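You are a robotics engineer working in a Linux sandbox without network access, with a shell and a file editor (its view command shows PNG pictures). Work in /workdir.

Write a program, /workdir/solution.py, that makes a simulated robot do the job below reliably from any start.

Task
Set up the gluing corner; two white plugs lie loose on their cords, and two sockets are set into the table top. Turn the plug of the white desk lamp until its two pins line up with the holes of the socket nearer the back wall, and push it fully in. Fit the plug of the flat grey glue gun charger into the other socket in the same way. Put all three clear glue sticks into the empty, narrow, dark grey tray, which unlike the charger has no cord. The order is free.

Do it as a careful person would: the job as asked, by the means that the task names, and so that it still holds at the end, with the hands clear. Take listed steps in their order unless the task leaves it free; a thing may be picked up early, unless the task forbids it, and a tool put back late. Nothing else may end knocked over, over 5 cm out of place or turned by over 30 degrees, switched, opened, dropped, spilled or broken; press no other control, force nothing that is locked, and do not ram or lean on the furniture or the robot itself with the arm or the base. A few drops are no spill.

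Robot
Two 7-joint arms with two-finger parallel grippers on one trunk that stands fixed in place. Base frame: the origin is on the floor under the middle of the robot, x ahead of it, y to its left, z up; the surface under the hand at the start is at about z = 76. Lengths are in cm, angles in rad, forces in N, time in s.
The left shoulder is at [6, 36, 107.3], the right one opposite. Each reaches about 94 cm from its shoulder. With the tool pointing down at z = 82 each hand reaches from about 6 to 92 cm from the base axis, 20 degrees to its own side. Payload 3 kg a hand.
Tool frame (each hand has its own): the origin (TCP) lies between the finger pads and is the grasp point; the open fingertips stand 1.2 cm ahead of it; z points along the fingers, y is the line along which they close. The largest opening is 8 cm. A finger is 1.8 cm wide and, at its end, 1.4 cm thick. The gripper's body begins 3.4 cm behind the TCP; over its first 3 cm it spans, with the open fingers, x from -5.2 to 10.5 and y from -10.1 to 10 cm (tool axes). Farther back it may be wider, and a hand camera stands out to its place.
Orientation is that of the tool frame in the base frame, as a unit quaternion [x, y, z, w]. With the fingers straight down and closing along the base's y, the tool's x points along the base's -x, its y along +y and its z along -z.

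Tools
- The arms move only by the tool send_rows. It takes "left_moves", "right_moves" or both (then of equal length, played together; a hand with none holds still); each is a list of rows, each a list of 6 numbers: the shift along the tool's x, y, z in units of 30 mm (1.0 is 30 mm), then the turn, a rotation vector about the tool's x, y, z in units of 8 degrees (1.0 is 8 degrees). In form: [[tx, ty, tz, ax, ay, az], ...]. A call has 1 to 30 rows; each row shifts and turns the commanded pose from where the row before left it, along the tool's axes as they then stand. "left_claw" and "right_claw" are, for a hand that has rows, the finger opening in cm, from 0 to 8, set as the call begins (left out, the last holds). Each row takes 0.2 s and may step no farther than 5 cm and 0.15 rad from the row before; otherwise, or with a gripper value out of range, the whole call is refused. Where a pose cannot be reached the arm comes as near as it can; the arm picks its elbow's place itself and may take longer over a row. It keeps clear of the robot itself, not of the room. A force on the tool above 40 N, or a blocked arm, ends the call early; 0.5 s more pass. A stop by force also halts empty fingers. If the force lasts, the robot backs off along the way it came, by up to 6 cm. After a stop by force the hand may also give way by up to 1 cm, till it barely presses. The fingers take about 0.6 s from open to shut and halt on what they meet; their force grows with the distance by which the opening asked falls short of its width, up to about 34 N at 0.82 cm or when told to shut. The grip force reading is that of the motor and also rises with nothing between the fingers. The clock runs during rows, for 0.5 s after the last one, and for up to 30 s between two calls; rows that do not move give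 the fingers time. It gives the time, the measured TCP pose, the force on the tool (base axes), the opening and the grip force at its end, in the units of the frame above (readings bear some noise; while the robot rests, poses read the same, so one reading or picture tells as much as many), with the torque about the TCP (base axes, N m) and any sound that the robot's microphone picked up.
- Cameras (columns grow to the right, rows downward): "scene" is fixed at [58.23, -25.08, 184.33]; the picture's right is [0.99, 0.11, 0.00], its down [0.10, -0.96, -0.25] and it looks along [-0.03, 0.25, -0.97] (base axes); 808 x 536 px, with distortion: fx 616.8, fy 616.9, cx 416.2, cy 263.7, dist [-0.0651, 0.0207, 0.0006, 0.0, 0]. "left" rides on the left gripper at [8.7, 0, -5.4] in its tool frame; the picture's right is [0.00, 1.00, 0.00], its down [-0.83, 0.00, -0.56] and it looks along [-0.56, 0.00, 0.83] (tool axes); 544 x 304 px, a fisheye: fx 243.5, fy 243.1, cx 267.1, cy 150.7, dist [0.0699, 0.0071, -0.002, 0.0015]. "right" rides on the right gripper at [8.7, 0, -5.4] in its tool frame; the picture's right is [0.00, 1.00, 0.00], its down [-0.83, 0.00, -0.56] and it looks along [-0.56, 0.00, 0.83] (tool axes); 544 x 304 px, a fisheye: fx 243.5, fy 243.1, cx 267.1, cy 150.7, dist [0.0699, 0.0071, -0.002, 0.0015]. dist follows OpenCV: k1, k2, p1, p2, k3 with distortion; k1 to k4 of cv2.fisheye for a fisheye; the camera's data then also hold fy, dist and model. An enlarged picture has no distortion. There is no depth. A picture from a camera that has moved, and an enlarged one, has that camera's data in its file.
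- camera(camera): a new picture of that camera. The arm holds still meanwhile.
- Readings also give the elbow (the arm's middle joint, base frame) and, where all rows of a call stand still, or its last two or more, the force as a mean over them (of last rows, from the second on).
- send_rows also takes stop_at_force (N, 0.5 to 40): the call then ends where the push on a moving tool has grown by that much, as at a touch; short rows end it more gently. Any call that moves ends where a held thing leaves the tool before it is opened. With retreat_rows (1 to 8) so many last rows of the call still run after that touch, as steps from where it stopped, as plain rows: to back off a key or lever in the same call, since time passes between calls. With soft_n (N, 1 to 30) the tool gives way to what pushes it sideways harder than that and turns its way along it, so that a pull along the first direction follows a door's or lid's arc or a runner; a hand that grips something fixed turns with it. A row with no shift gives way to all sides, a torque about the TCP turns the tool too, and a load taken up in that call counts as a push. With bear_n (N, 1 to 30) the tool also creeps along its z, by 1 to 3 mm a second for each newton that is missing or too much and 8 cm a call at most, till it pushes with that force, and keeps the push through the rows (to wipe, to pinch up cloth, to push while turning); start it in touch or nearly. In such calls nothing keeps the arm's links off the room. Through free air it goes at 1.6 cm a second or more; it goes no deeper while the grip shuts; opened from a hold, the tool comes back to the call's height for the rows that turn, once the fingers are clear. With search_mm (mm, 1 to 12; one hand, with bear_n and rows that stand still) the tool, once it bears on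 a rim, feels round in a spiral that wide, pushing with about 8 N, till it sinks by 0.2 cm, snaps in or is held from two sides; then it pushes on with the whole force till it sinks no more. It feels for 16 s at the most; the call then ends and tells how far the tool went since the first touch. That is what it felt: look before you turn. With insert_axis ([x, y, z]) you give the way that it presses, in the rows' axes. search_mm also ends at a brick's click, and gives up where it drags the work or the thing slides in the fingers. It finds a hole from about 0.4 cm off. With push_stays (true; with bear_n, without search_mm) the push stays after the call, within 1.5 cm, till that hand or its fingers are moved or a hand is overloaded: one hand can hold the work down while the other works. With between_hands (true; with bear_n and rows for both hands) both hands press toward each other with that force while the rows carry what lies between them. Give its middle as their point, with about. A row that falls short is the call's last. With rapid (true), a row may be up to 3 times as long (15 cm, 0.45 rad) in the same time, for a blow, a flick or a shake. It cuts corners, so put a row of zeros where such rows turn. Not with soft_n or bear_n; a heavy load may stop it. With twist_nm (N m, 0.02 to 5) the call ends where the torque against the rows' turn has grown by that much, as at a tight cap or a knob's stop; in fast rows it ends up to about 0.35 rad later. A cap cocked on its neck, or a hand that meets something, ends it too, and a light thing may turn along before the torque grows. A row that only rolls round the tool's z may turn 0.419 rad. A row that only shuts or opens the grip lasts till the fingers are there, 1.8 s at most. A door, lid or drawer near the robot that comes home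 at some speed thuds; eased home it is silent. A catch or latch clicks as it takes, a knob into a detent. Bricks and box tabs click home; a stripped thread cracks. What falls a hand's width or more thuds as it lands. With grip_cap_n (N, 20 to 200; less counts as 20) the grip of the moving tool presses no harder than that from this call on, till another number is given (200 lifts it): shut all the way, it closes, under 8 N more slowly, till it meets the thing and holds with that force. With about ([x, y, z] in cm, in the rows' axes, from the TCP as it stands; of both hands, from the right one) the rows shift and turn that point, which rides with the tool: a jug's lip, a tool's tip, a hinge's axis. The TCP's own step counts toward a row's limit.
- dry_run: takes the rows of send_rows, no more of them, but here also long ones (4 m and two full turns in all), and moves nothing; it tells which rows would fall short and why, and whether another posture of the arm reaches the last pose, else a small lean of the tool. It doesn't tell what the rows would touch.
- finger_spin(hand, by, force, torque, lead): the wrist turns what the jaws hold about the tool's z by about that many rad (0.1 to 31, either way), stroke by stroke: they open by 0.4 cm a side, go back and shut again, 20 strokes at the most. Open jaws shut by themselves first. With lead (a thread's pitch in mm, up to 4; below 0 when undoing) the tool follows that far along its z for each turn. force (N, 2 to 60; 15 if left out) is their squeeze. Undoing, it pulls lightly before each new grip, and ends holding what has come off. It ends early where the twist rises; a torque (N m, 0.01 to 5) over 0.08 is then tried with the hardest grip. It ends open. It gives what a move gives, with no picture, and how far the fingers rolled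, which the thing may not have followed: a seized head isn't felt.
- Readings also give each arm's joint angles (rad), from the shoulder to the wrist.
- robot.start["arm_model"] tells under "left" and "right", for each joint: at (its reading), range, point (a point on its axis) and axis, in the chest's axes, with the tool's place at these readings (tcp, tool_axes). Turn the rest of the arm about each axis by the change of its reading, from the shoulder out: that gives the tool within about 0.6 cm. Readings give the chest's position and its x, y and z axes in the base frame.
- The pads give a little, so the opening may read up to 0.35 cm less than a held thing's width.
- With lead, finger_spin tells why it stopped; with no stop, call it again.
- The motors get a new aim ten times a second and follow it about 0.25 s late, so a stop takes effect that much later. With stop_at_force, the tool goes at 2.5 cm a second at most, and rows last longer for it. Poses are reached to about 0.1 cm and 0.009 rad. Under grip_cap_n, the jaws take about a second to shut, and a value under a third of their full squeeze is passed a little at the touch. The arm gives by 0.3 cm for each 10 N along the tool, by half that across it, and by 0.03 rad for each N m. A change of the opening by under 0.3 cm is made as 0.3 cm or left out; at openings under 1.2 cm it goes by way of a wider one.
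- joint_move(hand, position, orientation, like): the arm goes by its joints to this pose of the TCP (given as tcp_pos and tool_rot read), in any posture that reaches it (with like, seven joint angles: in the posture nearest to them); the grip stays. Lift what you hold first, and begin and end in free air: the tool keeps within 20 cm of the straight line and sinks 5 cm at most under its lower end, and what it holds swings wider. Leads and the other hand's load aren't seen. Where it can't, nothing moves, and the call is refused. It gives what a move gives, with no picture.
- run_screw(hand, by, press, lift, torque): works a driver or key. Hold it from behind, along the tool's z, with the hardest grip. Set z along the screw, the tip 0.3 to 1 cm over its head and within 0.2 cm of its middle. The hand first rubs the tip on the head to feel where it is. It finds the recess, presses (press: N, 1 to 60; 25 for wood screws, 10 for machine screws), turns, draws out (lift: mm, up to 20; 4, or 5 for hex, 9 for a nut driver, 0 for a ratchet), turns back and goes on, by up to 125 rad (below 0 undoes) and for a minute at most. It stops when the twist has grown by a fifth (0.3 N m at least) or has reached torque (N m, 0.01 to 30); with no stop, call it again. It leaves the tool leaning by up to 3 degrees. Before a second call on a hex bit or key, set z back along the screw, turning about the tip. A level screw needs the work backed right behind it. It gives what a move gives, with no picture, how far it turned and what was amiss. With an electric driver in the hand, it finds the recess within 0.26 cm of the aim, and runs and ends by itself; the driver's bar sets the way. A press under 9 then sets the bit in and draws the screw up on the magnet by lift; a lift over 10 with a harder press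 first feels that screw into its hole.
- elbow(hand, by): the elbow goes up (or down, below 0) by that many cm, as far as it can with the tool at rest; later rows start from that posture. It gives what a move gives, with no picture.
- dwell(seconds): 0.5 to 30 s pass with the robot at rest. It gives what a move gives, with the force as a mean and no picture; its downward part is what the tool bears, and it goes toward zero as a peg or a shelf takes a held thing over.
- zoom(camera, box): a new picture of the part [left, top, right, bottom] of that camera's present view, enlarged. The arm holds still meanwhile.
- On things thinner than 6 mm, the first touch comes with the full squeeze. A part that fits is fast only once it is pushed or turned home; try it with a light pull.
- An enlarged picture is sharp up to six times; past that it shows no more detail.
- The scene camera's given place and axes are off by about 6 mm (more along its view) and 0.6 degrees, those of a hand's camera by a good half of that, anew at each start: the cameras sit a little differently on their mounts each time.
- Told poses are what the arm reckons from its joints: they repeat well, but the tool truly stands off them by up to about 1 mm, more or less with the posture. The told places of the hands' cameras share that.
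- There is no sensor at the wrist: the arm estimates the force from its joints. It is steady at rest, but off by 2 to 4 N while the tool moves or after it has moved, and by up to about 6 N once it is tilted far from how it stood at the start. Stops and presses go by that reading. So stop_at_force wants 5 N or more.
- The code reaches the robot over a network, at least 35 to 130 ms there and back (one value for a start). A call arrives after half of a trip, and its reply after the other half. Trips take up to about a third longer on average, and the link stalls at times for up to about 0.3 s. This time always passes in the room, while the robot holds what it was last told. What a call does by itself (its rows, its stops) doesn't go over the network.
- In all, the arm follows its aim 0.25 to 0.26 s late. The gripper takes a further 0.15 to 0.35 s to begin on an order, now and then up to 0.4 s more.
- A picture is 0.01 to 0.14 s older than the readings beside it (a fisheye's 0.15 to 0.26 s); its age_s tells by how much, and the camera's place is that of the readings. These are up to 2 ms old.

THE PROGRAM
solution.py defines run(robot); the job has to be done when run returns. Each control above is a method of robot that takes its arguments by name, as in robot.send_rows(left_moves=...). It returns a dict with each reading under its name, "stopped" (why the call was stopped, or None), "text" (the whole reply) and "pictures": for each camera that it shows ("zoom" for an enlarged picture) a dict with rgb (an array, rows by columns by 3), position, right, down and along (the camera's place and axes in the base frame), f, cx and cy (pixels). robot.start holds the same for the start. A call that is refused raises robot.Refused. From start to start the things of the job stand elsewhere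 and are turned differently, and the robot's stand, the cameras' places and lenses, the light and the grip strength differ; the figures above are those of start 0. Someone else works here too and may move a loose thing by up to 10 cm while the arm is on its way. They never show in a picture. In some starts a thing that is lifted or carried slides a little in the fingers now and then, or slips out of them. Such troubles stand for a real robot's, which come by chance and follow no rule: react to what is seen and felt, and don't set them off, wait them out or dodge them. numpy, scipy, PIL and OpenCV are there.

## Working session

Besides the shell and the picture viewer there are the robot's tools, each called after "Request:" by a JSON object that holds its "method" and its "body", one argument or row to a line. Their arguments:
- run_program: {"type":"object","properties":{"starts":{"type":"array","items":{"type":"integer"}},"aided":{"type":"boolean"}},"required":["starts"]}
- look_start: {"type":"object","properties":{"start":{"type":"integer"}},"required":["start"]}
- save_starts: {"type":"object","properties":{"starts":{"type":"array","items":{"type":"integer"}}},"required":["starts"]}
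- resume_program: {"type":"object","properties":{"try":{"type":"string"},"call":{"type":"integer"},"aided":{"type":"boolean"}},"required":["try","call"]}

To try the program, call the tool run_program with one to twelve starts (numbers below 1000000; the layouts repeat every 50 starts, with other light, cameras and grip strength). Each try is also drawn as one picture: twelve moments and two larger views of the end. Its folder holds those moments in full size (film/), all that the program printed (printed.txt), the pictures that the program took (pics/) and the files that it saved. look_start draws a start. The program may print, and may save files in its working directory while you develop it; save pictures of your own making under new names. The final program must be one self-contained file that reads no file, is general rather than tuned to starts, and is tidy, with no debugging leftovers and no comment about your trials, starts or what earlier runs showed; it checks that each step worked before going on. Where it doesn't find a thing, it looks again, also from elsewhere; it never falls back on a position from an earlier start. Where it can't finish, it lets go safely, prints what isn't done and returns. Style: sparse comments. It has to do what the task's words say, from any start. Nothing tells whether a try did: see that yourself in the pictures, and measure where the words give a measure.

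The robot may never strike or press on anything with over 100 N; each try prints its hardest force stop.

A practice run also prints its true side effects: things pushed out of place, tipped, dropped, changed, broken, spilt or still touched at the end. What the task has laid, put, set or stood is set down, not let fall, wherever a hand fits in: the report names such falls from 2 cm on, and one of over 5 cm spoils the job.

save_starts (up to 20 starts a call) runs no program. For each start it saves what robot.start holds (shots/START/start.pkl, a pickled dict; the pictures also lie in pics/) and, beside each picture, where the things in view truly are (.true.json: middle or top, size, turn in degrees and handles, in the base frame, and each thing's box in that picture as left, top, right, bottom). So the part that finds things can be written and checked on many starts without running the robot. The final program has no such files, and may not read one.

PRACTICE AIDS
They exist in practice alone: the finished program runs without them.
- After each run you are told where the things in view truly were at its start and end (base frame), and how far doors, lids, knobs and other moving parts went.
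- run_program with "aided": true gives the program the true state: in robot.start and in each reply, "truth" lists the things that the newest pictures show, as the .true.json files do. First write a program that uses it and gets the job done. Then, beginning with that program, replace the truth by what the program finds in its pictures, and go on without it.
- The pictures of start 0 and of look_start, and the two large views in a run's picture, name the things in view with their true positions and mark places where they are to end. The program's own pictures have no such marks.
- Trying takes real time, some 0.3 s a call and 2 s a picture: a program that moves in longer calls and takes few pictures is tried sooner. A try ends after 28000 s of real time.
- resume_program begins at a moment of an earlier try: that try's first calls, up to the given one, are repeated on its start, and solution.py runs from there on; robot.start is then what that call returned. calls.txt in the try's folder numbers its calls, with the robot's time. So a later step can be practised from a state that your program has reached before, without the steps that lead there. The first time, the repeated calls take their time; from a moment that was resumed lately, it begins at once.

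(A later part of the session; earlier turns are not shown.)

```bash
cd /workdir && cat src/j_job.py
```

```text
# ---------------------------------------------------------------- the job

AT_EDGE = np.array([-5.0, 0, -0.55])
LOOKOUTS = [(-62, 8), (-62, 40), (-38, 40), (-38, 8), (-14, 10)]
STICK_COUNT = 3
EASY_REACH = 79.0
FALLEN = 0.45


def difference(a, b):
    return norm(a.centre - b.centre), norm(rotvec(a.frame.T @ b.frame))


def roll_of(plug):
    """How far a plug is rolled about its cord."""
    return np.arctan2(-plug.frame[2, 0], plug.frame[2, 2])


def righted(plug, most=None):
    """The plug rolled back toward upright, by default only if its roll is too small to be measured."""
    roll = roll_of(plug)
    most = max(0.3 - abs(roll), 0) if most is None else most
    return Pose(plug.centre, plug.frame @ rot([0, -np.clip(roll, -most, most), 0]), plug.score)


class Load:
    """A thing in a hand: its pose in the tool frame, and where it was picked up."""

    def __init__(self, plan, held, blocks):
        self.arm, self.handling, self.held, self.blocks = plan.arm, plan.handling, held, blocks
        self.origin = Pose(self.pose.centre, yawed(-plan.skew) @ self.pose.frame)
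        self.left_at, self.wrist = None, self.arm.joints[6]

    @property
    def pose(self):
        return self.arm.pose.carrying(self.held)

    def tool_at(self, pose):
        return pose.carrying(self.held.inverse())

    def mishap(self):
        slipped = "left the tool" in str(self.arm.rig.state["stopped"])
        return Slip("the thing slipped out") if slipped else Setback("the thing was held back")

    def lift(self):
        if not self.arm.go(self.arm.pose.centre + 2.5 * UP, pace=0.3, stop_at_force=30):
            raise self.mishap()

    def route(self, goals):
        goal, path = plan_carry(self.arm, self.blocks, self.handling, self.held.inverse(), goals)
        if not goal:
            raise_elbow(self.arm, self.blocks, self.arm.pose.raised(1))
            goal, path = plan_carry(self.arm, self.blocks, self.handling, self.held.inverse(), goals)
        if not goal:
            raise Setback("the thing cannot be carried there in this grasp")
        return goal, path

    def carry(self, path, height, shift=(0, 0, 0)):
        """Follows a planned path, but ends above its goal, and shifted; False if there was no room for the shift."""
        arm, paths = self.arm, np.array([path, path])
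        paths[:, -1, :3] += height * UP + np.outer([1, 0], shift)
        paths[:, -2, :2], paths[:, -2, 2] = paths[:, -1, :2], paths[:, -2:, 2].max(1)
        (cost,), _ = play(arm.chain, arm.joints[None], paths[:1], self.blocks, arm.gap)
        if not arm.follow(paths[int(cost >= BLOCKED)], pace=0.6):
            raise self.mishap()
        return cost < BLOCKED


class Job:
    def __init__(self, robot):
        self.rig = Rig(robot)
        self.scene = self.load = None
        self.stowed = 0
        self.failures, self.fetches, self.rightings = (collections.Counter() for _ in range(3))
        self.handlings = {name: copy.deepcopy(PLUG) for name in PLUGS}

    # -- getting about

    def travel(self, arm, target, claw=None, without=()):
        point, gap = waypoint(target.centre, target.frame), arm.gap if claw is None else claw
        costs, _, paths = plan_travel(arm, self.scene.blocks(*without), point[None], gap)
        note("travel", arm.name, target.centre, costs[0])  # dbg
        if costs[0] >= BLOCKED:
            raise Setback("there is no clear way for the arm")
        if not arm.follow(paths[0], claw):
            raise Setback("the arm met something on its way")

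    def park(self, arm, again=True):
        """Takes an arm to a place where it hides little from the overhead camera."""
        spots = [(40, 48, 106), (30, 56, 106), (42, 34, 108), (24, 62, 104), (48, 58, 108), (32, 40, 108)]
        targets = np.array([(x, arm.side * y, z, 0, 0, np.pi + arm.side * 0.26) for x, y, z in spots])
        costs, joints, paths = plan_travel(arm, self.scene.blocks(), targets, arm.gap)
        centres, radii = arm.chain.links(joints)
        centres = np.concatenate([centres, targets[:, None, :3] + 6 * UP], 1)
        eye = self.rig.overhead.wide.position
        rays = unit(self.scene.area() - eye)
        offside = norm(np.cross((centres - eye)[:, :, None], rays))
        hidden = (offside < np.r_[radii + 1, 11][:, None]).any(1).mean(1)
        best = (costs + 60 * hidden + 0.1 * np.arange(len(spots))).argmin()
        if costs[best] > 5 or hidden[best] > 0.02: note("park", arm.name, best, costs, hidden)  # dbg
        if norm(targets[best, :3] - arm.pose.centre) > 1.5 and (costs[best] >= BLOCKED or not arm.follow(paths[best])):
            if again:
                self.unwind(arm)
                self.park(arm, False)

    def unwind(self, arm):
        """Takes an arm back to its first posture: the hand by the freest way, and then the joints."""
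        targets = np.array([[*arm.first["position"][:2], 104, *share * arm.point[3:5], arm.point[5] + turn]
                            for share in (0, 0.5, 1) for turn in (0, -1, 1, -2, 2)])
        costs, _, paths = plan_travel(arm, self.scene.blocks(), targets, 8.0)
        note("unwind", costs)  # dbg
        if not arm.follow(paths[costs.argmin()], 8.0, 0.5) and self.rig.state["stopped"]:
            raise Setback("the arm is caught on something")
        self.rig.call("joint_move", hand=arm.name, **arm.first)

    def settle(self, arm, target):
        for _ in range(2):
            if norm(arm.pose.centre - target.centre) > 0.08 or difference(arm.pose, target)[1] > 0.015:
                arm.go(target.centre, target.frame, pace=0.5)

    # -- looking

    def find_table(self):
        camera = self.rig.overhead
        for attempt in range(3):
            for guess in table_candidates([camera.picture()])[:1 + attempt]:
                view = camera.zoom(guess.world([-SOCKET_SPACING / 2, 0, 0]), 17)
                far, near = (fit_socket(view, socket, 1.2) for socket in Scene(guess).sockets.values())
                note("table", guess.score, far.score, near.score)  # dbg
                if min(far.score, near.score) > 0.25 and far.score + near.score > 0.85:
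                    self.scene = Scene(Pose(far.centre, yawed(bearing(far.centre - near.centre))))
                    return
            for arm in self.rig.arms:
                arm.go([38 - 4 * attempt, arm.side * (46 + 8 * attempt), 108])
        raise Setback("the sockets cannot be seen")

    def measure_sockets(self):
        """Places the sockets by the hand camera, and corrects the overhead camera by them."""
        arm, scene = self.rig.arms[0], self.scene
        middle = scene.table.world([-SOCKET_SPACING / 2, 0, 0])
        out = bearing(middle - arm.chain.shoulder)
        self.travel(arm, Pose(middle - 9 * heading(out) + 18 * UP, tool_frame(out + np.pi, -0.35)), 6.0)
        arm.camera.calibrate()
        found = [fit_socket(arm.camera.zoom(socket.centre, 8), socket, 3.0) for socket in scene.sockets.values()]
        note("sockets", [s.score for s in found])  # dbg
        check("socket", found[0].centre), check("socket", found[1].centre)  # dbg
        if min(socket.score for socket in found) < 0.3:
            return
        camera = self.rig.overhead
        seen = camera.present().project([socket.centre for socket in scene.sockets.values()])
        foot = np.r_[arm.camera.present().position[:2], PLATE_Z]
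        real = np.array([socket.centre - foot for socket in found])
        real = foot + real * SOCKET_SPACING / norm(real[0] - real[1])
        check("socket", real[0]), check("socket", real[1])  # dbg
        scale = np.array([0.6, 0.6, 1.0, 0.01, 0.01, 0.01])

        def misfit(x):
            view = camera.wide.corrected(*np.split(x * scale, 2))
            return np.r_[(view.project(real) - seen).ravel() * view.pixel(middle) / 0.1, x]

        camera.shift, camera.turn = np.split(optimize.least_squares(misfit, np.zeros(6)).x * scale, 2)
        frame = yawed(bearing(real[0] - real[1]))
        scene.place(Pose(real.mean(0) + frame[:, 0] * SOCKET_SPACING / 2, frame))
        scene.read_lamp([arm.camera.picture()])

    def survey(self):
        for arm in self.rig.arms:
            self.park(arm)
        camera = self.rig.overhead
        views = Survey(camera, camera.tiles(self.scene.area(), 0.08))
        self.scene.read_lamp(views)
        self.scene.read_light(views[0])
        self.scene.read_boxes(views)
        self.scene.read_plugs(views)
        for name, plug in self.scene.plugs.items(): check(name + " plug", plug.world([0, 0, -0.95]), plug.frame)  # dbg
        self.scene.read_sticks(views, 0.8 * (self.stowed >= STICK_COUNT))
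        if self.stowed:
            self.scene.read_rim(views)
        dump("survey", views=list(views), scene=self.scene)  # dbg
        return views

    def missing(self):
        """The readers for what is still needed but has not been seen."""
        scene = self.scene
        if len(scene.plugs) < len(PLUGS):
            yield scene.read_plugs
        if self.stowed < STICK_COUNT and not scene.tray:
            yield scene.read_boxes
        if self.stowed < STICK_COUNT and not scene.sticks:
            yield functools.partial(scene.read_sticks, least=0)

    def search(self, lookout):
        """Looks for what is missing with the nearer hand's camera, above the fingers in its picture."""
        spot, area = self.scene.table.world([*lookout, 0]), self.scene.area()
        arm, other = sorted(self.rig.arms, key=lambda arm: norm(spot - arm.chain.shoulder))
        out = bearing(spot - arm.chain.shoulder)
        self.park(other)
        self.travel(arm, Pose(spot - 6 * heading(out) + 26 * UP, tool_frame(out + np.pi)), 6.0)
        arm.camera.calibrate()
        views = Survey(arm.camera, arm.camera.tiles(area[norm(area - spot) < 18], 0.08))
        views[0].size = views[0].size * [1, 0.7]
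        for read in self.missing():
            read(views)
        note("searched", lookout, list(self.missing()) == [])  # dbg
        dump("search", views=list(views), scene=self.scene)  # dbg

    def look_at_plug(self, arm, plug):
        arm.camera.calibrate()
        view = arm.camera.zoom(plug.centre, 6)
        dump("plug", view=view, plug=plug, scene=self.scene)  # dbg
        found = fit_plug(view, plug.centre, 1.6, self.scene, plug.yaw)
        note("plug seen", found.centre - plug.centre, found.score, np.degrees(found.tilt))  # dbg
        check("plug", found.world([0, 0, -0.95]), found.frame)  # dbg
        if found.score < max(0.28 - 0.035 * self.scene.doubt(plug), 0.21):
            self.scene.mirages.append(plug.centre)
            raise Setback("the plug is not where it was")
        return righted(found)

    def inspect(self, plug):
        """Looks at a plug from the side."""
        arm = self.rig.arms[0]
        out = (plug.centre - arm.chain.shoulder) * [1, 1, 0]
        back = unit(out) * max(norm(out) - EASY_REACH + 6, 6)
        self.travel(arm, Pose(plug.centre - back + 12 * UP, tool_frame(bearing(-out), -0.2)), 6.0)
        return self.look_at_plug(arm, plug)

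    def look_at_held_plug(self, felt=None):
        arm, held = self.load.arm, self.load.held
        note("gap", arm.gap)  # dbg
        if not -0.5 < arm.gap - 2 * PLUG_HALF[np.abs(held.frame[1]).argmax()] < 0.3:
            raise Setback("the plug is not squarely in the fingers")
        view = arm.camera.zoom(self.load.pose.centre, 3.8)
        floor = float(self.scene.floor(self.load.pose.centre)) + 0.1
        dump("held", view=view, tool=arm.pose, held=held, floor=floor, gap=arm.gap, felt=felt)  # dbg
        self.load.held = fit_held_plug(view, arm.pose, held, floor, felt)
        note("held", self.load.held.centre, "was", held.centre, np.degrees(rotvec(self.load.held.frame @ held.frame.T)), self.load.held.score)  # dbg
        check("plug", self.load.pose.world([0, 0, -0.95]), self.load.pose.frame)  # dbg

    def look_at_stick(self, arm, stick):
        arm.camera.calibrate()
        views = Survey(None, [arm.camera.zoom(stick.centre, 10)])
        dump("stick", view=views[0], stick=stick, scene=self.scene)  # dbg
        top = TopView(views, stick.centre, 0.0, (-11, 11), (-11, 11), 0.1)
        found = [other for other in self.scene.sticks_in(top, views, 3, [stick])
                 if segment_gap(other, stick) < 2 and norm(other.centre - stick.centre) < 3.5]
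        if not found:
            self.scene.mirages.append(stick.centre)
            if self.scene.doubt(stick) > 1 and stick.score > 0.55:
                return stick
            raise Setback("the glue stick is not where it was")
        along = found[0].local(stick.centre)[0]
        if 0.7 < abs(along) < 2:
            found[0].centre = found[0].world([along / 2, 0, 0])
        check("stick", found[0].centre, found[0].frame)  # dbg
        return found[0]

    # -- handling

    def take(self, thing, choose, look, without=()):
        """Goes over a thing, looks at it again and grasps it; returns the plan, if there is one."""
        for looks in range(3):
            plan = choose(thing)
            if plan is None:
                self.scene.bumps.clear()
                return None
            arm, tool = plan.arm, thing.carrying(plan.grasp)
            tool.frame = yawed(plan.skew) @ tool.frame
            note("plan", arm.name, plan.cost, "grasp", plan.grasp.centre, np.degrees(np.arcsin(plan.grasp.frame[2, 0])), "skew", np.degrees(plan.skew), "goal", self.scene.table.local(plan.goal.centre), "turn", np.degrees(plan.goal.turn))  # dbg
            shift, turn = difference(arm.pose, tool.raised(HOVER))
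            if looks and shift < 3 and turn < 0.5:
                break
            for other in self.rig.arms:
                if other is not arm and other.pose.centre[2] < TABLE_Z + 27:
                    self.park(other)
            self.travel(arm, tool.raised(HOVER), max(plan.handling.opening, 5.8), without)
            if looks < 2:
                thing = look(arm, thing)
        arm.go(tool.centre + 3 * UP, tool.frame, plan.handling.opening, pace=0.5)
        reached = arm.go(tool.centre, tool.frame, pace=0.4, stop_at_force=12)
        if not reached and arm.pose.centre[2] > tool.centre[2] + 0.5:
            self.scene.bumps += [arm.pose.world([0, side * (arm.gap / 2 + 0.7), 1.2]) for side in (-1, 1)]
            raise Setback("the fingers came down on something")
        self.scene.bumps.clear()
        arm.grip(0)
        self.load = Load(plan, arm.pose.inverse().carrying(tool.carrying(plan.grasp.inverse())),
                         self.scene.blocks(*without))
        return plan

    def let_go(self):
        load, self.load = self.load, None
        load.left_at = load.pose
        note("let go", load.arm.gap)  # dbg
        load.arm.grip(np.clip(load.arm.gap * 1.25, load.handling.release, 8.0))
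        load.arm.withdraw()

    def set_down(self, goals):
        """Leaves the thing in hand on the table, at the best of some places."""
        _, path = self.load.route(goals)
        self.load.carry(path, 2.5)
< truncated lines 300-526 >
...   path = np.concatenate([[arm.point], waypoint(pins + plugs @ (grasp.centre - PIN_ENDS), tools)])
        path[:, 5] = np.unwrap(path[:, 5])
        arm.follow(path, pace=0.3)
        arm.nudge(np.zeros(3)); note("pivoted", arm.force, arm.pose.centre - path[-1, :3], "lean", np.degrees(np.arcsin(tools[[0, -1], 2, 0])), "rel", np.degrees(rotvec(tools[-1].T @ plugs[-1] @ load.held.frame.T)))  # dbg
        likely = tools[-1].T @ plugs[-1]
        load.held = Pose(-likely @ grasp.centre, likely)
        arm.go(arm.pose.centre - 1.0 * socket.frame[:, 0], pace=0.3)
        arm.go(arm.pose.centre + 3 * UP, pace=0.3)
        self.look_at_held_plug(Pose(socket.world(AT_EDGE - [0.1, 0, 0]), socket.frame))

    def align(self, socket, goal, path):
        """Brings the pins just over the holes, as the hand camera sees both; False if the plug slipped too far."""
        load, arm = self.load, self.load.arm
        planned = load.tool_at(goal)
        lens = planned.world(arm.camera.place) - goal.centre
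        ahead, lift = unit(planned.frame[:, 0] * [1, 1, 0]), 5.0
        out = dot(lens, ahead)
        shadow = max(out + (2 - out) * (lens[2] + lift + 1.2) / (lens[2] + z) for z in (-1.2, 1.2))
        load.carry(path, lift, -ahead * np.clip(shadow + 2.7, 0, 5))
        if planned.frame[2, 2] > -0.85:
            raise_elbow(arm, load.blocks, planned)
        view = arm.camera.zoom(socket.centre, 5.5)
        dump("socket", view=view, socket=socket)  # dbg
        found = fit_socket(view, socket, 0.8)
        note("socket seen", found.centre - socket.centre, np.degrees(rotvec(found.frame @ socket.frame.T))[2], found.score)  # dbg
        check("socket", found.centre)  # dbg
        goal.ending.seat.centre = (found if found.score > 0.3 else socket).world(SEATED)
        for height in (1.5, 0.5):
            self.look_at_held_plug()
            target = load.tool_at(goal)
            if norm(rotvec(target.frame.T @ planned.frame)) > 0.14:
                return False
            target.frame = rot(rotvec(target.frame @ planned.frame.T) * [0.5, 0.5, 1]) @ planned.frame
            pins = goal.ending.seat.world(PIN_ENDS) + (PIN_LENGTH + height) * UP
            target.centre = pins - target.frame @ load.held.world(PIN_ENDS)
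            arm.go(target.centre, target.frame, pace=0.4)
        self.settle(arm, target)
        return True

    def push(self, arm, rest, limit, line=UP):
        """Pushes down a line up to a force, giving way across it, and eases off again; True if something snapped in."""
        aim, give, side, snapped = arm.pose.centre[2], 1 / 60, np.zeros(3), False
        for _ in range(18):
            push = arm.force - rest
            if push[2] > (22 if snapped else limit):
                break
            before, side = side, push - line * push[2] / line[2]
            give *= 0.4 if dot(side, before) < -16 else 1
            step = np.clip((36 - push[2]) / 30, 0.1 if push[2] < 33 else 0.04, 0.4)
            reply = arm.nudge(np.clip(give * side, -0.2, 0.2) - step * UP)
            aim, snapped = aim - step, snapped or "snap" in reply["text"]
            note("push", arm.pose.centre[2], arm.force - rest, snapped)  # dbg
            if reply["stopped"]:
                return snapped
        arm.nudge((arm.pose.centre[2] - aim) * UP)
        note("eased", arm.pose.centre[2], arm.force - rest)  # dbg
        return snapped

    def insert(self, name, seat):
        """Feels the pins into the holes and pushes the plug home; False if the holes were missed."""
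        scene, load, arm = self.scene, self.load, self.load.arm
        depth = lambda: seat.centre[2] + PIN_LENGTH - load.pose.centre[2]
        arm.nudge(np.zeros(3))
        rest = arm.force
        heard = arm.nudge(-1.6 * UP, stop_at_force=10)["text"]
        note("touch", depth(), arm.force - rest)  # dbg
        if depth() < -0.6:
            raise Setback("something lies on the socket")
        if depth() < 0.45:
            down = -UP @ arm.pose.frame
            heard += arm.send(np.zeros((2, 6)), bear_n=12, search_mm=5, insert_axis=down.tolist())["text"]
            note("search", depth(), arm.force - rest)  # dbg
        straight = abs(load.held.inverse().centre[1]) < 0.9
        snapped = self.push(arm, rest, 0 if depth() < 0.35 else 33 if straight else 14) or "snap" in heard
        self.look_at_held_plug()
        reached = depth()
        note("end", reached, arm.force - rest, snapped)  # dbg
        if not snapped and reached < 0.6:
            return False
        self.let_go()
        if (not snapped or reached < PIN_LENGTH - 0.22) and not self.press(arm, name, seat, snapped):
            scene.moved(name, seat)
            views = self.survey()
            if norm((scene.plugs.get(name, seat).centre - seat.centre)[:2]) > 2:
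                raise Setback("the plug came out of the holes")
            with contextlib.suppress(Setback):
                self.free_cord(name, seat, views)
            if not self.press(arm, name, seat, snapped, 37):
                raise Setback("the plug does not go fully in")
        scene.homes[name] = seat
        return True

    def press(self, arm, name, seat, snapped, limit=33):
        """Pushes a plug that stands in its holes home with the shut fingertips; True if it got there."""
        top = seat.world(SEATED)
        tool, tip = plan_press(arm, self.scene.blocks(name + " plug"), top)
        if not tool:
            raise Setback("the top of the plug is out of reach")
        note("press lean", np.degrees(tool.tilt) - 180)  # dbg
        self.travel(arm, tool.raised(4), 0.0)
        self.settle(arm, tool.raised(PIN_LENGTH + 0.3))
        arm.nudge(np.zeros(3))
        rest = arm.force
        heard = arm.nudge(-(PIN_LENGTH + 0.3) * UP, stop_at_force=10)["text"]
        note("press touch", arm.pose.world(tip) - top, arm.force - rest)  # dbg
        line = arm.pose.world(tip) - self.scene.sockets[name].centre + 0.5 * UP
        snapped = self.push(arm, rest, limit, line) or snapped or "snap" in heard
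        felt = arm.pose.world(tip)[2] - top[2]
        note("pressed", arm.pose.world(tip) - top, snapped)  # dbg
        arm.go(arm.pose.centre + 2 * UP, pace=0.5)
        arm.go(arm.pose.centre + 5 * UP, claw=PLUG.opening, pace=0.5)
        seen = fit_plugged(arm.camera.zoom(top, 5), self.scene.sockets[name])
        note("press seen", seen.centre - seat.centre, seen.score); check("plug", seen.world([0, 0, -0.95]), seen.frame)  # dbg
        low, high = sorted([felt, seen.centre[2] - seat.centre[2]])
        return seen.score > 0.25 and (low < 0.25 if snapped else low < 0.12 and high < 0.4)

    # -- glue sticks

    def tray_goals(self, stick):
        tray = self.scene.tray
        place = tray.world([0, (-0.7, 0.7, 0)[self.stowed % 3], -0.3 + 0.75 * (self.stowed > 0)])
        return [goal for turn in (0, np.pi) for goal in goals_at(stick, Pose(place, tray.frame @ yawed(turn)))]

    def staging_goals(self, blocks, stick):
        """Bare places toward the tray, for a stick that cannot be brought into it in one grasp."""
        scene, goals = self.scene, []
        for far, way, turn in itertools.product((7, 13, 22), np.arange(8) * np.pi / 4, (-0.6, 0, 0.6)):
            pose = Pose(stick.centre + far * heading(way), yawed(turn) @ stick.frame)
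            line = pose.world(np.outer([-5, 0, 5], [1, 0, 0]))
            if scene.bare(line).all() and all(scene.vacant(blocks, point, 5.0) for point in line):
                goals.append(Goal(pose, 0.3 * norm(pose.centre - scene.tray.centre), turn))
        return goals

    def plan_stick(self, stick):
        scene, arms, goals = self.scene, self.rig.arms, self.tray_goals(stick)
        blocks, tray = scene.blocks("tray"), [Block(scene.tray, -TRAY_HALF, TRAY_HALF)]
        for staging in (False, True):
            goals = self.staging_goals(blocks + tray, stick) if staging else goals
            for handling, skews in ((STICK, [0]), (STICK_NARROW, [0]), (STICK_ASKEW, [-20, 20, -40, 40])):
                plan = goals and plan_move(arms, blocks, handling, stick, goals, np.radians(skews), container=tray)
                if plan:
                    return plan
        plan = plan_move(arms, blocks, STICK_NARROW, stick, self.tray_goals(stick))
        scene.mirages += [stick.centre] * (plan is None)
        return plan

    def over_tray(self):
        """Brings the stick over the tray and looks at both; returns the tool's pose for laying it in."""
        scene, load, arm = self.scene, self.load, self.load.arm
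        goal, path = load.route(self.tray_goals(load.pose))
        planned, place = load.tool_at(goal), scene.tray.inverse().carrying(goal)
        aside = np.copysign(1.2, -place.centre[1]) * scene.tray.frame[:, 1]
        ahead, looks = unit(planned.frame[:, 0] * [1, 1, 0]), []
        room = load.carry(path, 3.5, aside - 4 * ahead)
        for shift in (-0.7 * aside - 2.3 * room * ahead, 0):
            looks.append((arm.camera.zoom(load.pose.centre, 9), load.pose))
            arm.go(planned.centre + 3.5 * UP + shift, planned.frame, pace=0.5)
        view = arm.camera.zoom(scene.tray.centre, 11)
        dump("tray", view=view, tray=scene.tray, tool=arm.pose, held=load.held, scene=scene, looks=looks)  # dbg
        view.size[1] = min(view.size[1], view.project(arm.pose.world(PALM_EDGE))[1])
        tray = fit_tray(view, scene.tray, (4, 2))
        note("tray", tray.centre - scene.tray.centre, tray.score, arm.gap)  # dbg
        check("tray", tray.centre, tray.frame)  # dbg
        check("stick", load.pose.centre, load.pose.frame)  # dbg
        if tray.score < 0.5 or norm(tray.centre - scene.tray.centre) > 1.5:
            scene.tray = None
            raise Setback("the tray is not where it was")
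        scene.tray = tray
        overhang = stick_overhang([*looks, (view, load.pose)], tray, np.sign(load.held.frame[0, 0]))
        note("overhang", overhang)  # dbg
        if arm.gap < 0.25:
            raise Slip("the glue stick slipped out")
        if overhang is None and self.failures["sticks"] < 2:
            raise Setback("the glue stick's end is not seen")
        load.held.centre = load.held.world([overhang or 0, 0, 0])
        check("stick", load.pose.centre, load.pose.frame)  # dbg
        return load.tool_at(tray.carrying(place))

    def stow(self, stick):
        plan = self.take(stick, self.plan_stick, self.look_at_stick, ("tray",))
        if not plan:
            raise Setback("no grasp was found")
        arm = plan.arm
        if not 0.25 < arm.gap < 1.0:
            raise Setback("the glue stick is not in the fingers")
        if flat_gap(self.scene.tray, TRAY_HALF, plan.goal.centre) > 0:
            return self.set_down([plan.goal])
        self.load.held.centre[1] = 0
        target = self.over_tray()
        self.settle(arm, target.raised(2.5))
        arm.go(target.centre, target.frame, pace=0.3, stop_at_force=10)
        self.let_go()
        dump("stowed", view=arm.camera.zoom(self.scene.tray.centre, 9), tray=self.scene.tray, tool=arm.pose)  # dbg
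        self.stowed += 1

    def stow_sticks(self):
        for stick in self.scene.sticks[:max(STICK_COUNT - self.stowed, 1)]:
            self.stow(stick)
            self.failures["sticks"] = 0

    def push_in_stick(self):
        """Pushes a stick that lies on the tray's rim along itself with the shut fingertips, till it sinks in."""
        tray, end = self.scene.tray, self.scene.perched
        outside, inside = (Pose(tray.world(end * [share, 1, 1]), tray.frame) for share in (1.75, 0.94))
        self.failures["rim"] += 3
        plan = plan_move(self.rig.arms, self.scene.blocks("tray"), SWEEP, outside, [Goal(inside, 0.0, 0.0)])
        if not plan:
            raise Setback("the tray's rim is out of reach")
        arm, tool = plan.arm, outside.carrying(plan.grasp)
        self.travel(arm, tool.raised(4), 0.0)
        if not (arm.go(tool.centre, pace=0.4, stop_at_force=8)
                and arm.go(inside.carrying(plan.grasp).centre, pace=0.2, stop_at_force=8)):
            raise Setback("the fingers met something at the tray")
        arm.withdraw()

    # -- the whole job

    def hindrance(self, name):
        """How much the other plug, its cord and the charger are in this one's way."""
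        scene, plug, socket = self.scene, self.scene.plugs[name], self.scene.sockets[name]
        if scene.seated(OTHER[name]):
            return 0.0
        crowded = scene.cord_gap(OTHER[name], np.array([socket.centre, plug.centre])) < 3.5
        covered = name == "lamp" and scene.charger_gap(np.array([socket.centre, *scene.cords[name]])) < 1
        return crowded @ [0.8, 0.3] + covered + 0.04 * scene.tangled(name) * norm(plug.centre - socket.centre)

    def steps(self):
        """What can be done next, each with its rank and name."""
        scene, steps = self.scene, []
        if scene.sticks and scene.tray and self.stowed < STICK_COUNT + 2:
            steps.append((0.0, "sticks", self.stow_sticks))
        if scene.perched is not None:
            steps.append((0.05, "rim", self.push_in_stick))
        for k, name in enumerate(PLUGS):
            if name in scene.plugs and not scene.seated(name):
                steps.append((0.1 + 0.1 * k + self.hindrance(name), name, functools.partial(self.connect, name)))
        return [(rank + 0.6 * self.failures[name], name, act) for rank, name, act in steps if self.failures[name] < 9]

    def next_step(self):
        self.survey()
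        for lookout in LOOKOUTS:
            if not self.steps() and any(self.missing()):
                with contextlib.suppress(Setback):
                    self.search(lookout)
        return min(self.steps(), default=None)

    def undone(self):
        left = [f"the {name}'s plug is not in its socket" for name in PLUGS
                if not (self.scene and self.scene.seated(name))]
        if self.stowed < STICK_COUNT or self.scene.perched is not None:
            left.append("not all glue sticks are in the tray")
        return left

    def work(self):
        self.find_table()
        self.measure_sockets()
        for _, name, act in itertools.islice(iter(self.next_step, None), 32):
            note("STEP", name)  # dbg
            try:
                act()
            except Setback as setback:
                print(f"Setback ({name}): {setback}")
                note("SETBACK", setback)  # dbg
                self.failures[name] += setback.weight
                self.recover()
                if 3 <= self.failures[name] < 4:
                    for arm in self.rig.arms:
                        self.unwind(arm)
        dump("final", view=self.rig.overhead.zoom(self.scene.table.world([-20, 10, 0]), 26))  # dbg


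def run(robot):
    job = Job(robot)
    try:
        job.work()
    except Setback as setback:
        print("Giving up:", setback)
        with contextlib.suppress(Setback):
            job.recover()
    for line in job.undone():
        print("Not done:", line)
```

```bash
cd /workdir && sed -n 298,530p src/j_job.py
```

```text
        _, path = self.load.route(goals)
        self.load.carry(path, 2.5)
        self.load.arm.go(path[-1, :3], pace=0.3, stop_at_force=10)
        self.let_go()

    def put_back(self, goals=()):
        """Sets down what the hand holds, where it was picked up or at one of these places near there."""
        load, arm = self.load, self.load.arm
        arm.grip(0)
        if arm.gap < 0.25:
            return
        home = min(goals_at(load.pose, load.origin), key=lambda goal: abs(arm.joints[6] - load.wrist - goal.turn))
        least = min((goal.cost for goal in goals), default=0)
        goals = [Goal(goal, goal.cost - least, goal.turn + home.turn) for goal in goals]
        if goals or norm(load.pose.centre - home.centre) > 0.5:
            try:
                return self.set_down([*goals, Goal(home, 20, home.turn)])
            except Setback:
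                arm.go(arm.pose.centre + (home.centre - load.pose.centre)[2] * UP, pace=0.3, stop_at_force=10)
        self.let_go()

    def recover(self):
        """Puts back what a hand still holds, and lifts the hands off the table."""
        if self.load:
            self.put_back()
        self.load = None
        for arm in self.rig.arms:
            if arm.pose.centre[2] < TABLE_Z + 8:
                arm.withdraw()

    # -- plugs

    def plug_goals(self, endings, plug, pivots=0):
        """The ways for a plug into its socket: upright, a little aslant, or pivoted at the plate's edge first."""
        outward, across, _ = self.scene.table.frame.T
        goals = []
        for ending in endings:
            seat, cost, turn = ending.seat, ending.cost, ending.turn - wrap(plug.yaw - ending.start.yaw)

            def pitched(pitch, pins):
                frame = rot(-across * pitch) @ seat.frame
                return Pose(pins - frame @ PIN_ENDS, frame)

            edge = seat.centre - SEATED + self.scene.table.frame @ AT_EDGE
            for pitch, short in itertools.product((0, -0.09, 0.09), (0, 0.6)):
                pins = seat.world(PIN_ENDS + short * UP)
                goals.append(Goal(pitched(pitch, pins), cost + 20 * (abs(pitch) + short), turn, ending))
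            goals += [Goal(pitched(pitch, edge), cost + 5 + 6 * pivots, turn, ending, facing)
                      for facing in (outward, -outward) for pitch in (0, 0.25, 0.5)]
        return goals

    def handier_goals(self, arm, blocks, name, endings, plug):
        """Places near a plug from where it is easier to go on after its cord has sprung back, or else nearer ones."""
        scene, cord, roll = self.scene, self.scene.cord(name), abs(roll_of(plug))
        shifts = [np.zeros(3)] + [far * heading(way) for far in (3, 6, 9, 12) for way in np.arange(8) * np.pi / 4]
        moves = np.array([shift + turn * UP for shift in shifts for turn in np.radians(np.arange(-90, 91, 30))
                          if scene.vacant(blocks, plug.centre + shift, 3.0)])
        if not len(moves):
            return []

        def resting(move, rolled):
            frame = yawed(move[2]) @ righted(plug, roll - rolled).frame
            return Pose(np.r_[plug.centre[:2] + move[:2], TABLE_Z - plug_feet(frame)[:, 2].min()], frame)

        def cost_from(move, rolled):
            pose = resting(move, rolled)
            ways = [(PLUG, self.plug_goals(endings, pose))]
            ways += [(PLUG_FALLEN, [Goal(resting(move, 0.2), 14 + relapse, 0.0)])] * bool(rolled)
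            return min(pairings(arm, blocks, handling, pose, goals)[2].min(initial=np.inf) for handling, goals in ways)

        trail, relapse, goals = cord.carry(moves), 6 * self.rightings[name] * (roll > FALLEN), []
        sprung = cord.ends(cord.relax(trail[-1], FRICTION["plug"], cord.friction)) - cord.ends(cord.rest)
        lasting = 0.45 * moves + 0.35 * sprung[:, 0]
        efforts = norm(moves * [0.3, 0.3, 1]) + scene.upset(name, cord, trail) + 8
        efforts += 0.1 * (norm(plug.centre + moves - scene.sockets[name].centre) - 12)
        efforts += [4 * (name == "lamp") * scene.drag(name, resting(move, 0)) for move in moves]
        out = (plug.centre - arm.chain.shoulder)[:2]
        gains = norm(out) - np.maximum(norm(out + lasting[:, :2]), EASY_REACH - 6 * (roll > FALLEN))
        rolls = [(0, (0, 0.2, 0.38)), (roll, [roll])] if roll > FALLEN else [(0, {0, roll * (roll > 0.15)})]
        for rolled, left in rolls:
            costs = {k: efforts[k] + 24 - 1.5 * gains[k] + 8 * (rolled > 0)
                     for k in np.argsort(efforts - 1.5 * gains)[:8] if gains[k] > 1.5}
            handy = ((k, cost_from(lasting[k], rolled)) for k in np.argsort(efforts) if moves[k].any() or not rolled)
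            for k, cost in itertools.islice(((k, cost) for k, cost in handy if cost < BLOCKED), 24):
                costs[k] = efforts[k] + (cost + min(cost_from(moves[k], rolled), cost + 16)) / 2
            goals += [Goal(resting(moves[k], angle), cost + (0 if rolled else 12 * angle + relapse), moves[k, 2])
                      for k, cost in costs.items() for angle in left]
        extra = 3 * self.fetches[name] - max(min((goal.cost for goal in goals), default=0) - 24, 0)
        return [Goal(goal, goal.cost + extra, goal.turn) for goal in goals]

    def plan_plug(self, blocks, name, endings, plug):
        arms = self.rig.arms[:1]
        skews = np.radians([0, -11, 11, -22, 22])
        plan = plan_move(arms, blocks, self.handlings[name], plug, self.plug_goals(endings, plug), skews)
        if plan and plan.cost < 22:
            return plan
        goals = self.handier_goals(arms[0], blocks, name, endings, plug)
        handling = PLUG_FALLEN if abs(roll_of(plug)) > FALLEN else PLUG_CORNERS
        return goals and plan_move(arms, blocks, handling, plug, goals, limit=plan.cost if plan else BLOCKED) or plan

    def pull_cord(self, path, blocks, goals_for, heights):
        """Pinches a cord along a path, at the first of these heights where it runs, and pulls it to a goal."""
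        arm, best = self.rig.arms[0], None
        for k in range(1, len(path) - 1):
            bit = Pose(path[k] + 1.5 * UP, yawed(bearing(path[k + 1] - path[k - 1])))
            goals = goals_for(k * CORD_STEP, bit)
            plan = goals and plan_move([arm], blocks, CORD, bit, goals, limit=best.cost if best else BLOCKED)
            if plan:
                best, tool = plan, bit.carrying(plan.grasp)
        if not best:
            raise Setback("the cord cannot be reached")
        note("tug", self.scene.table.local(tool.centre), self.scene.table.local(best.goal.centre), best.cost, np.degrees(tool.tilt), np.degrees(best.goal.turn))  # dbg
        self.travel(arm, tool.raised(HOVER), CORD.opening)
        for height in heights:
            arm.grip(CORD.opening)
            arm.go(tool.centre + height * UP, pace=0.4, stop_at_force=10)
            arm.grip(0)
            arm.camera.picture(); note("pinch", height, arm.gap)  # dbg
            if arm.gap > 0.2:
                goal, way = plan_carry(arm, blocks, CORD, best.grasp, [best.goal])
                if goal:
                    arm.follow(way, pace=0.4, stop_at_force=12)
                arm.go(np.r_[arm.pose.centre[:2], CORD_Z + 0.5], pace=0.4, stop_at_force=10)
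                arm.camera.picture(); note("tugged", arm.gap)  # dbg
                break
        arm.grip(CORD.release)
        arm.withdraw()
        arm.camera.picture()  # dbg

    def draw_nearer(self, name, blocks):
        """Draws a plug that the fingers cannot take nearer by its cord."""
        scene = self.scene
        path, outlet = scene.cords[name], scene.outlet(name)
        out = (scene.plugs[name].centre - self.rig.arms[0].chain.shoulder) * [1, 1, 0]
        shifts = [far * heading(way) for far in (4, 7, 10) for way in np.arange(16) * np.pi / 8]

        def goals_for(along, bit):
            slack = len(path) * CORD_STEP - along - 1.5
            return [Goal(Pose(bit.centre + shift, bit.frame), 12 + 0.4 * along + norm(out + shift) - norm(out), 0.0)
                    for shift in shifts if norm(out + shift) < norm(out) - 2
                    and scene.vacant(blocks, bit.centre + shift, 1.5)
                    and (outlet is None or norm(bit.centre + shift - outlet) < slack)]

        self.pull_cord(path[:-11], blocks, goals_for, (2.5, 0.8, -0.8))

    def free_cord(self, name, seat, views):
        """Draws a cord out from under its plug and lays it behind the plate, whose edge then holds it back."""
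        path = self.scene.caught_strand(name, seat, views)[:12]
        self.scene.plugs[name] = seat.raised(0.6)
        self.scene.jams.append((seat, self.scene.devices.get(name, seat).centre))
        bend, way = seat.world([0, -5, 0]), seat.frame @ unit([np.sign(seat.local(path[0])[0]), -0.35, 0])
        note("strand", seat.local(path[::3])[:, :2])  # dbg
        if not self.scene.on_table(bend + CORD_LENGTH[name] * way, 0):
            raise Setback("the plug stands on its cord")

        def goals_for(along, bit):
            pivot = np.r_[bend[:2], bit.centre[2]]
            length, turn = norm(bit.centre - pivot), wrap(bearing(way) - bit.yaw)
            via = np.r_[(pivot + length * unit(way + unit(bit.centre - pivot)))[:2], 0, 0, 0]
            return [Goal(Pose(pivot + length * way, yawed(share * turn) @ bit.frame), along + 2 - 2 * share,
                         share * turn, via=via) for share in (0, 0.5, 1)]

        self.pull_cord(path, self.scene.blocks("charger"), goals_for, (-0.2, -1.0))

    def connect(self, name):
        """Takes a plug to its socket and pushes it home, or else to a place from where that can be done."""
        scene, socket, own = self.scene, self.scene.sockets[name], [name + " plug"]
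        if name == "charger" and scene.charger_gap(socket.centre) < 5:
            own.append("charger")
        blocks, endings = scene.blocks(*own), scene.endings(name, self.rig.arms[0].chain.shoulder)
        take = functools.partial(self.take, choose=functools.partial(self.plan_plug, blocks, name, endings),
                                 look=self.look_at_plug, without=own)
        plan = take(righted(scene.plugs[name])) or take(self.inspect(scene.plugs[name]))
        load = self.load
        if not plan:
            self.fetches[name] = 1
            return self.draw_nearer(name, blocks)
        self.fetches[name] += not plan.goal.ending
        self.rightings[name] += plan.handling is PLUG_FALLEN and abs(roll_of(plan.goal)) < FALLEN
        try:
            if plan.goal.ending:
                plan.grasp.score += 2
                self.plug_in(name, endings)
            else:
                load.lift()
                self.set_down([plan.goal])
        except Setback:
            if self.load and norm((load.origin.centre - load.arm.chain.shoulder)[:2]) > EASY_REACH + 5:
                self.put_back(self.handier_goals(load.arm, blocks, name, endings, load.origin))
            raise
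        finally:
            scene.moved(name, load.pose if self.load else load.left_at)

    def plug_in(self, name, endings):
        arm, load, socket = self.load.arm, self.load, self.scene.sockets[name]
        self.look_at_held_plug()
        if norm(load.held.centre) > 2.2:
            raise Setback("the fingers hold the plug too near its edge")
        load.lift()
        self.look_at_held_plug()
        pivots = 0
        for _ in range(6):
            goal, path = load.route(self.plug_goals(endings, load.pose, pivots))
            seat = goal.ending.seat
            endings = [Ending(seat, 0.0, seat, 0.0, DIRECT)]
            note("pivot" if goal.facing.any() else "seat", "tilt", np.degrees(goal.tilt), "via", self.scene.table.local(goal.via[:3])[:2], goal.via[2:])  # dbg
            if goal.facing.any():
                self.pivot(socket, goal, path)
                pivots += 1
            elif self.align(socket, goal, path) and self.insert(name, seat):
                return
            else:
                arm.go(arm.pose.centre + 3 * UP, pace=0.3)
                self.look_at_held_plug()
        raise Setback("the pins do not find the holes")

    def pivot(self, socket, goal, path):
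        """Turns the plug in the fingers: the plate's edge holds its pins back while the hand moves over them."""
        load, arm = self.load, self.load.arm
        load.carry(path, 2)
        self.look_at_held_plug()
        grasp, seat = load.held.inverse(), goal.ending.seat
        frames, costs = lean_costs(arm, load.blocks, seat.world([grasp.centre]), goal.facing)
        beyond = rot(0.25 * socket.frame[:, 1])
        shares = np.r_[0, np.linspace(0, 1, 7)][:, None]
        tools, plugs = (rot(shares * rotvec(beyond @ end @ start.T)) @ start
                        for start, end in ((arm.pose.frame, frames[costs.argmin()]), (load.pose.frame, seat.frame)))
        pins = socket.world(AT_EDGE + np.outer([0, 0.7, 0.85, 0.95, 0.95, 0.95, 0.95, 0.95], [1, 0, 0]))
        path = np.concatenate([[arm.point], waypoint(pins + plugs @ (grasp.centre - PIN_ENDS), tools)])
        path[:, 5] = np.unwrap(path[:, 5])
        arm.follow(path, pace=0.3)
        arm.nudge(np.zeros(3)); note("pivoted", arm.force, arm.pose.centre - path[-1, :3], "lean", np.degrees(np.arcsin(tools[[0, -1], 2, 0])), "rel", np.degrees(rotvec(tools[-1].T @ plugs[-1] @ load.held.frame.T)))  # dbg
        likely = tools[-1].T @ plugs[-1]
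```

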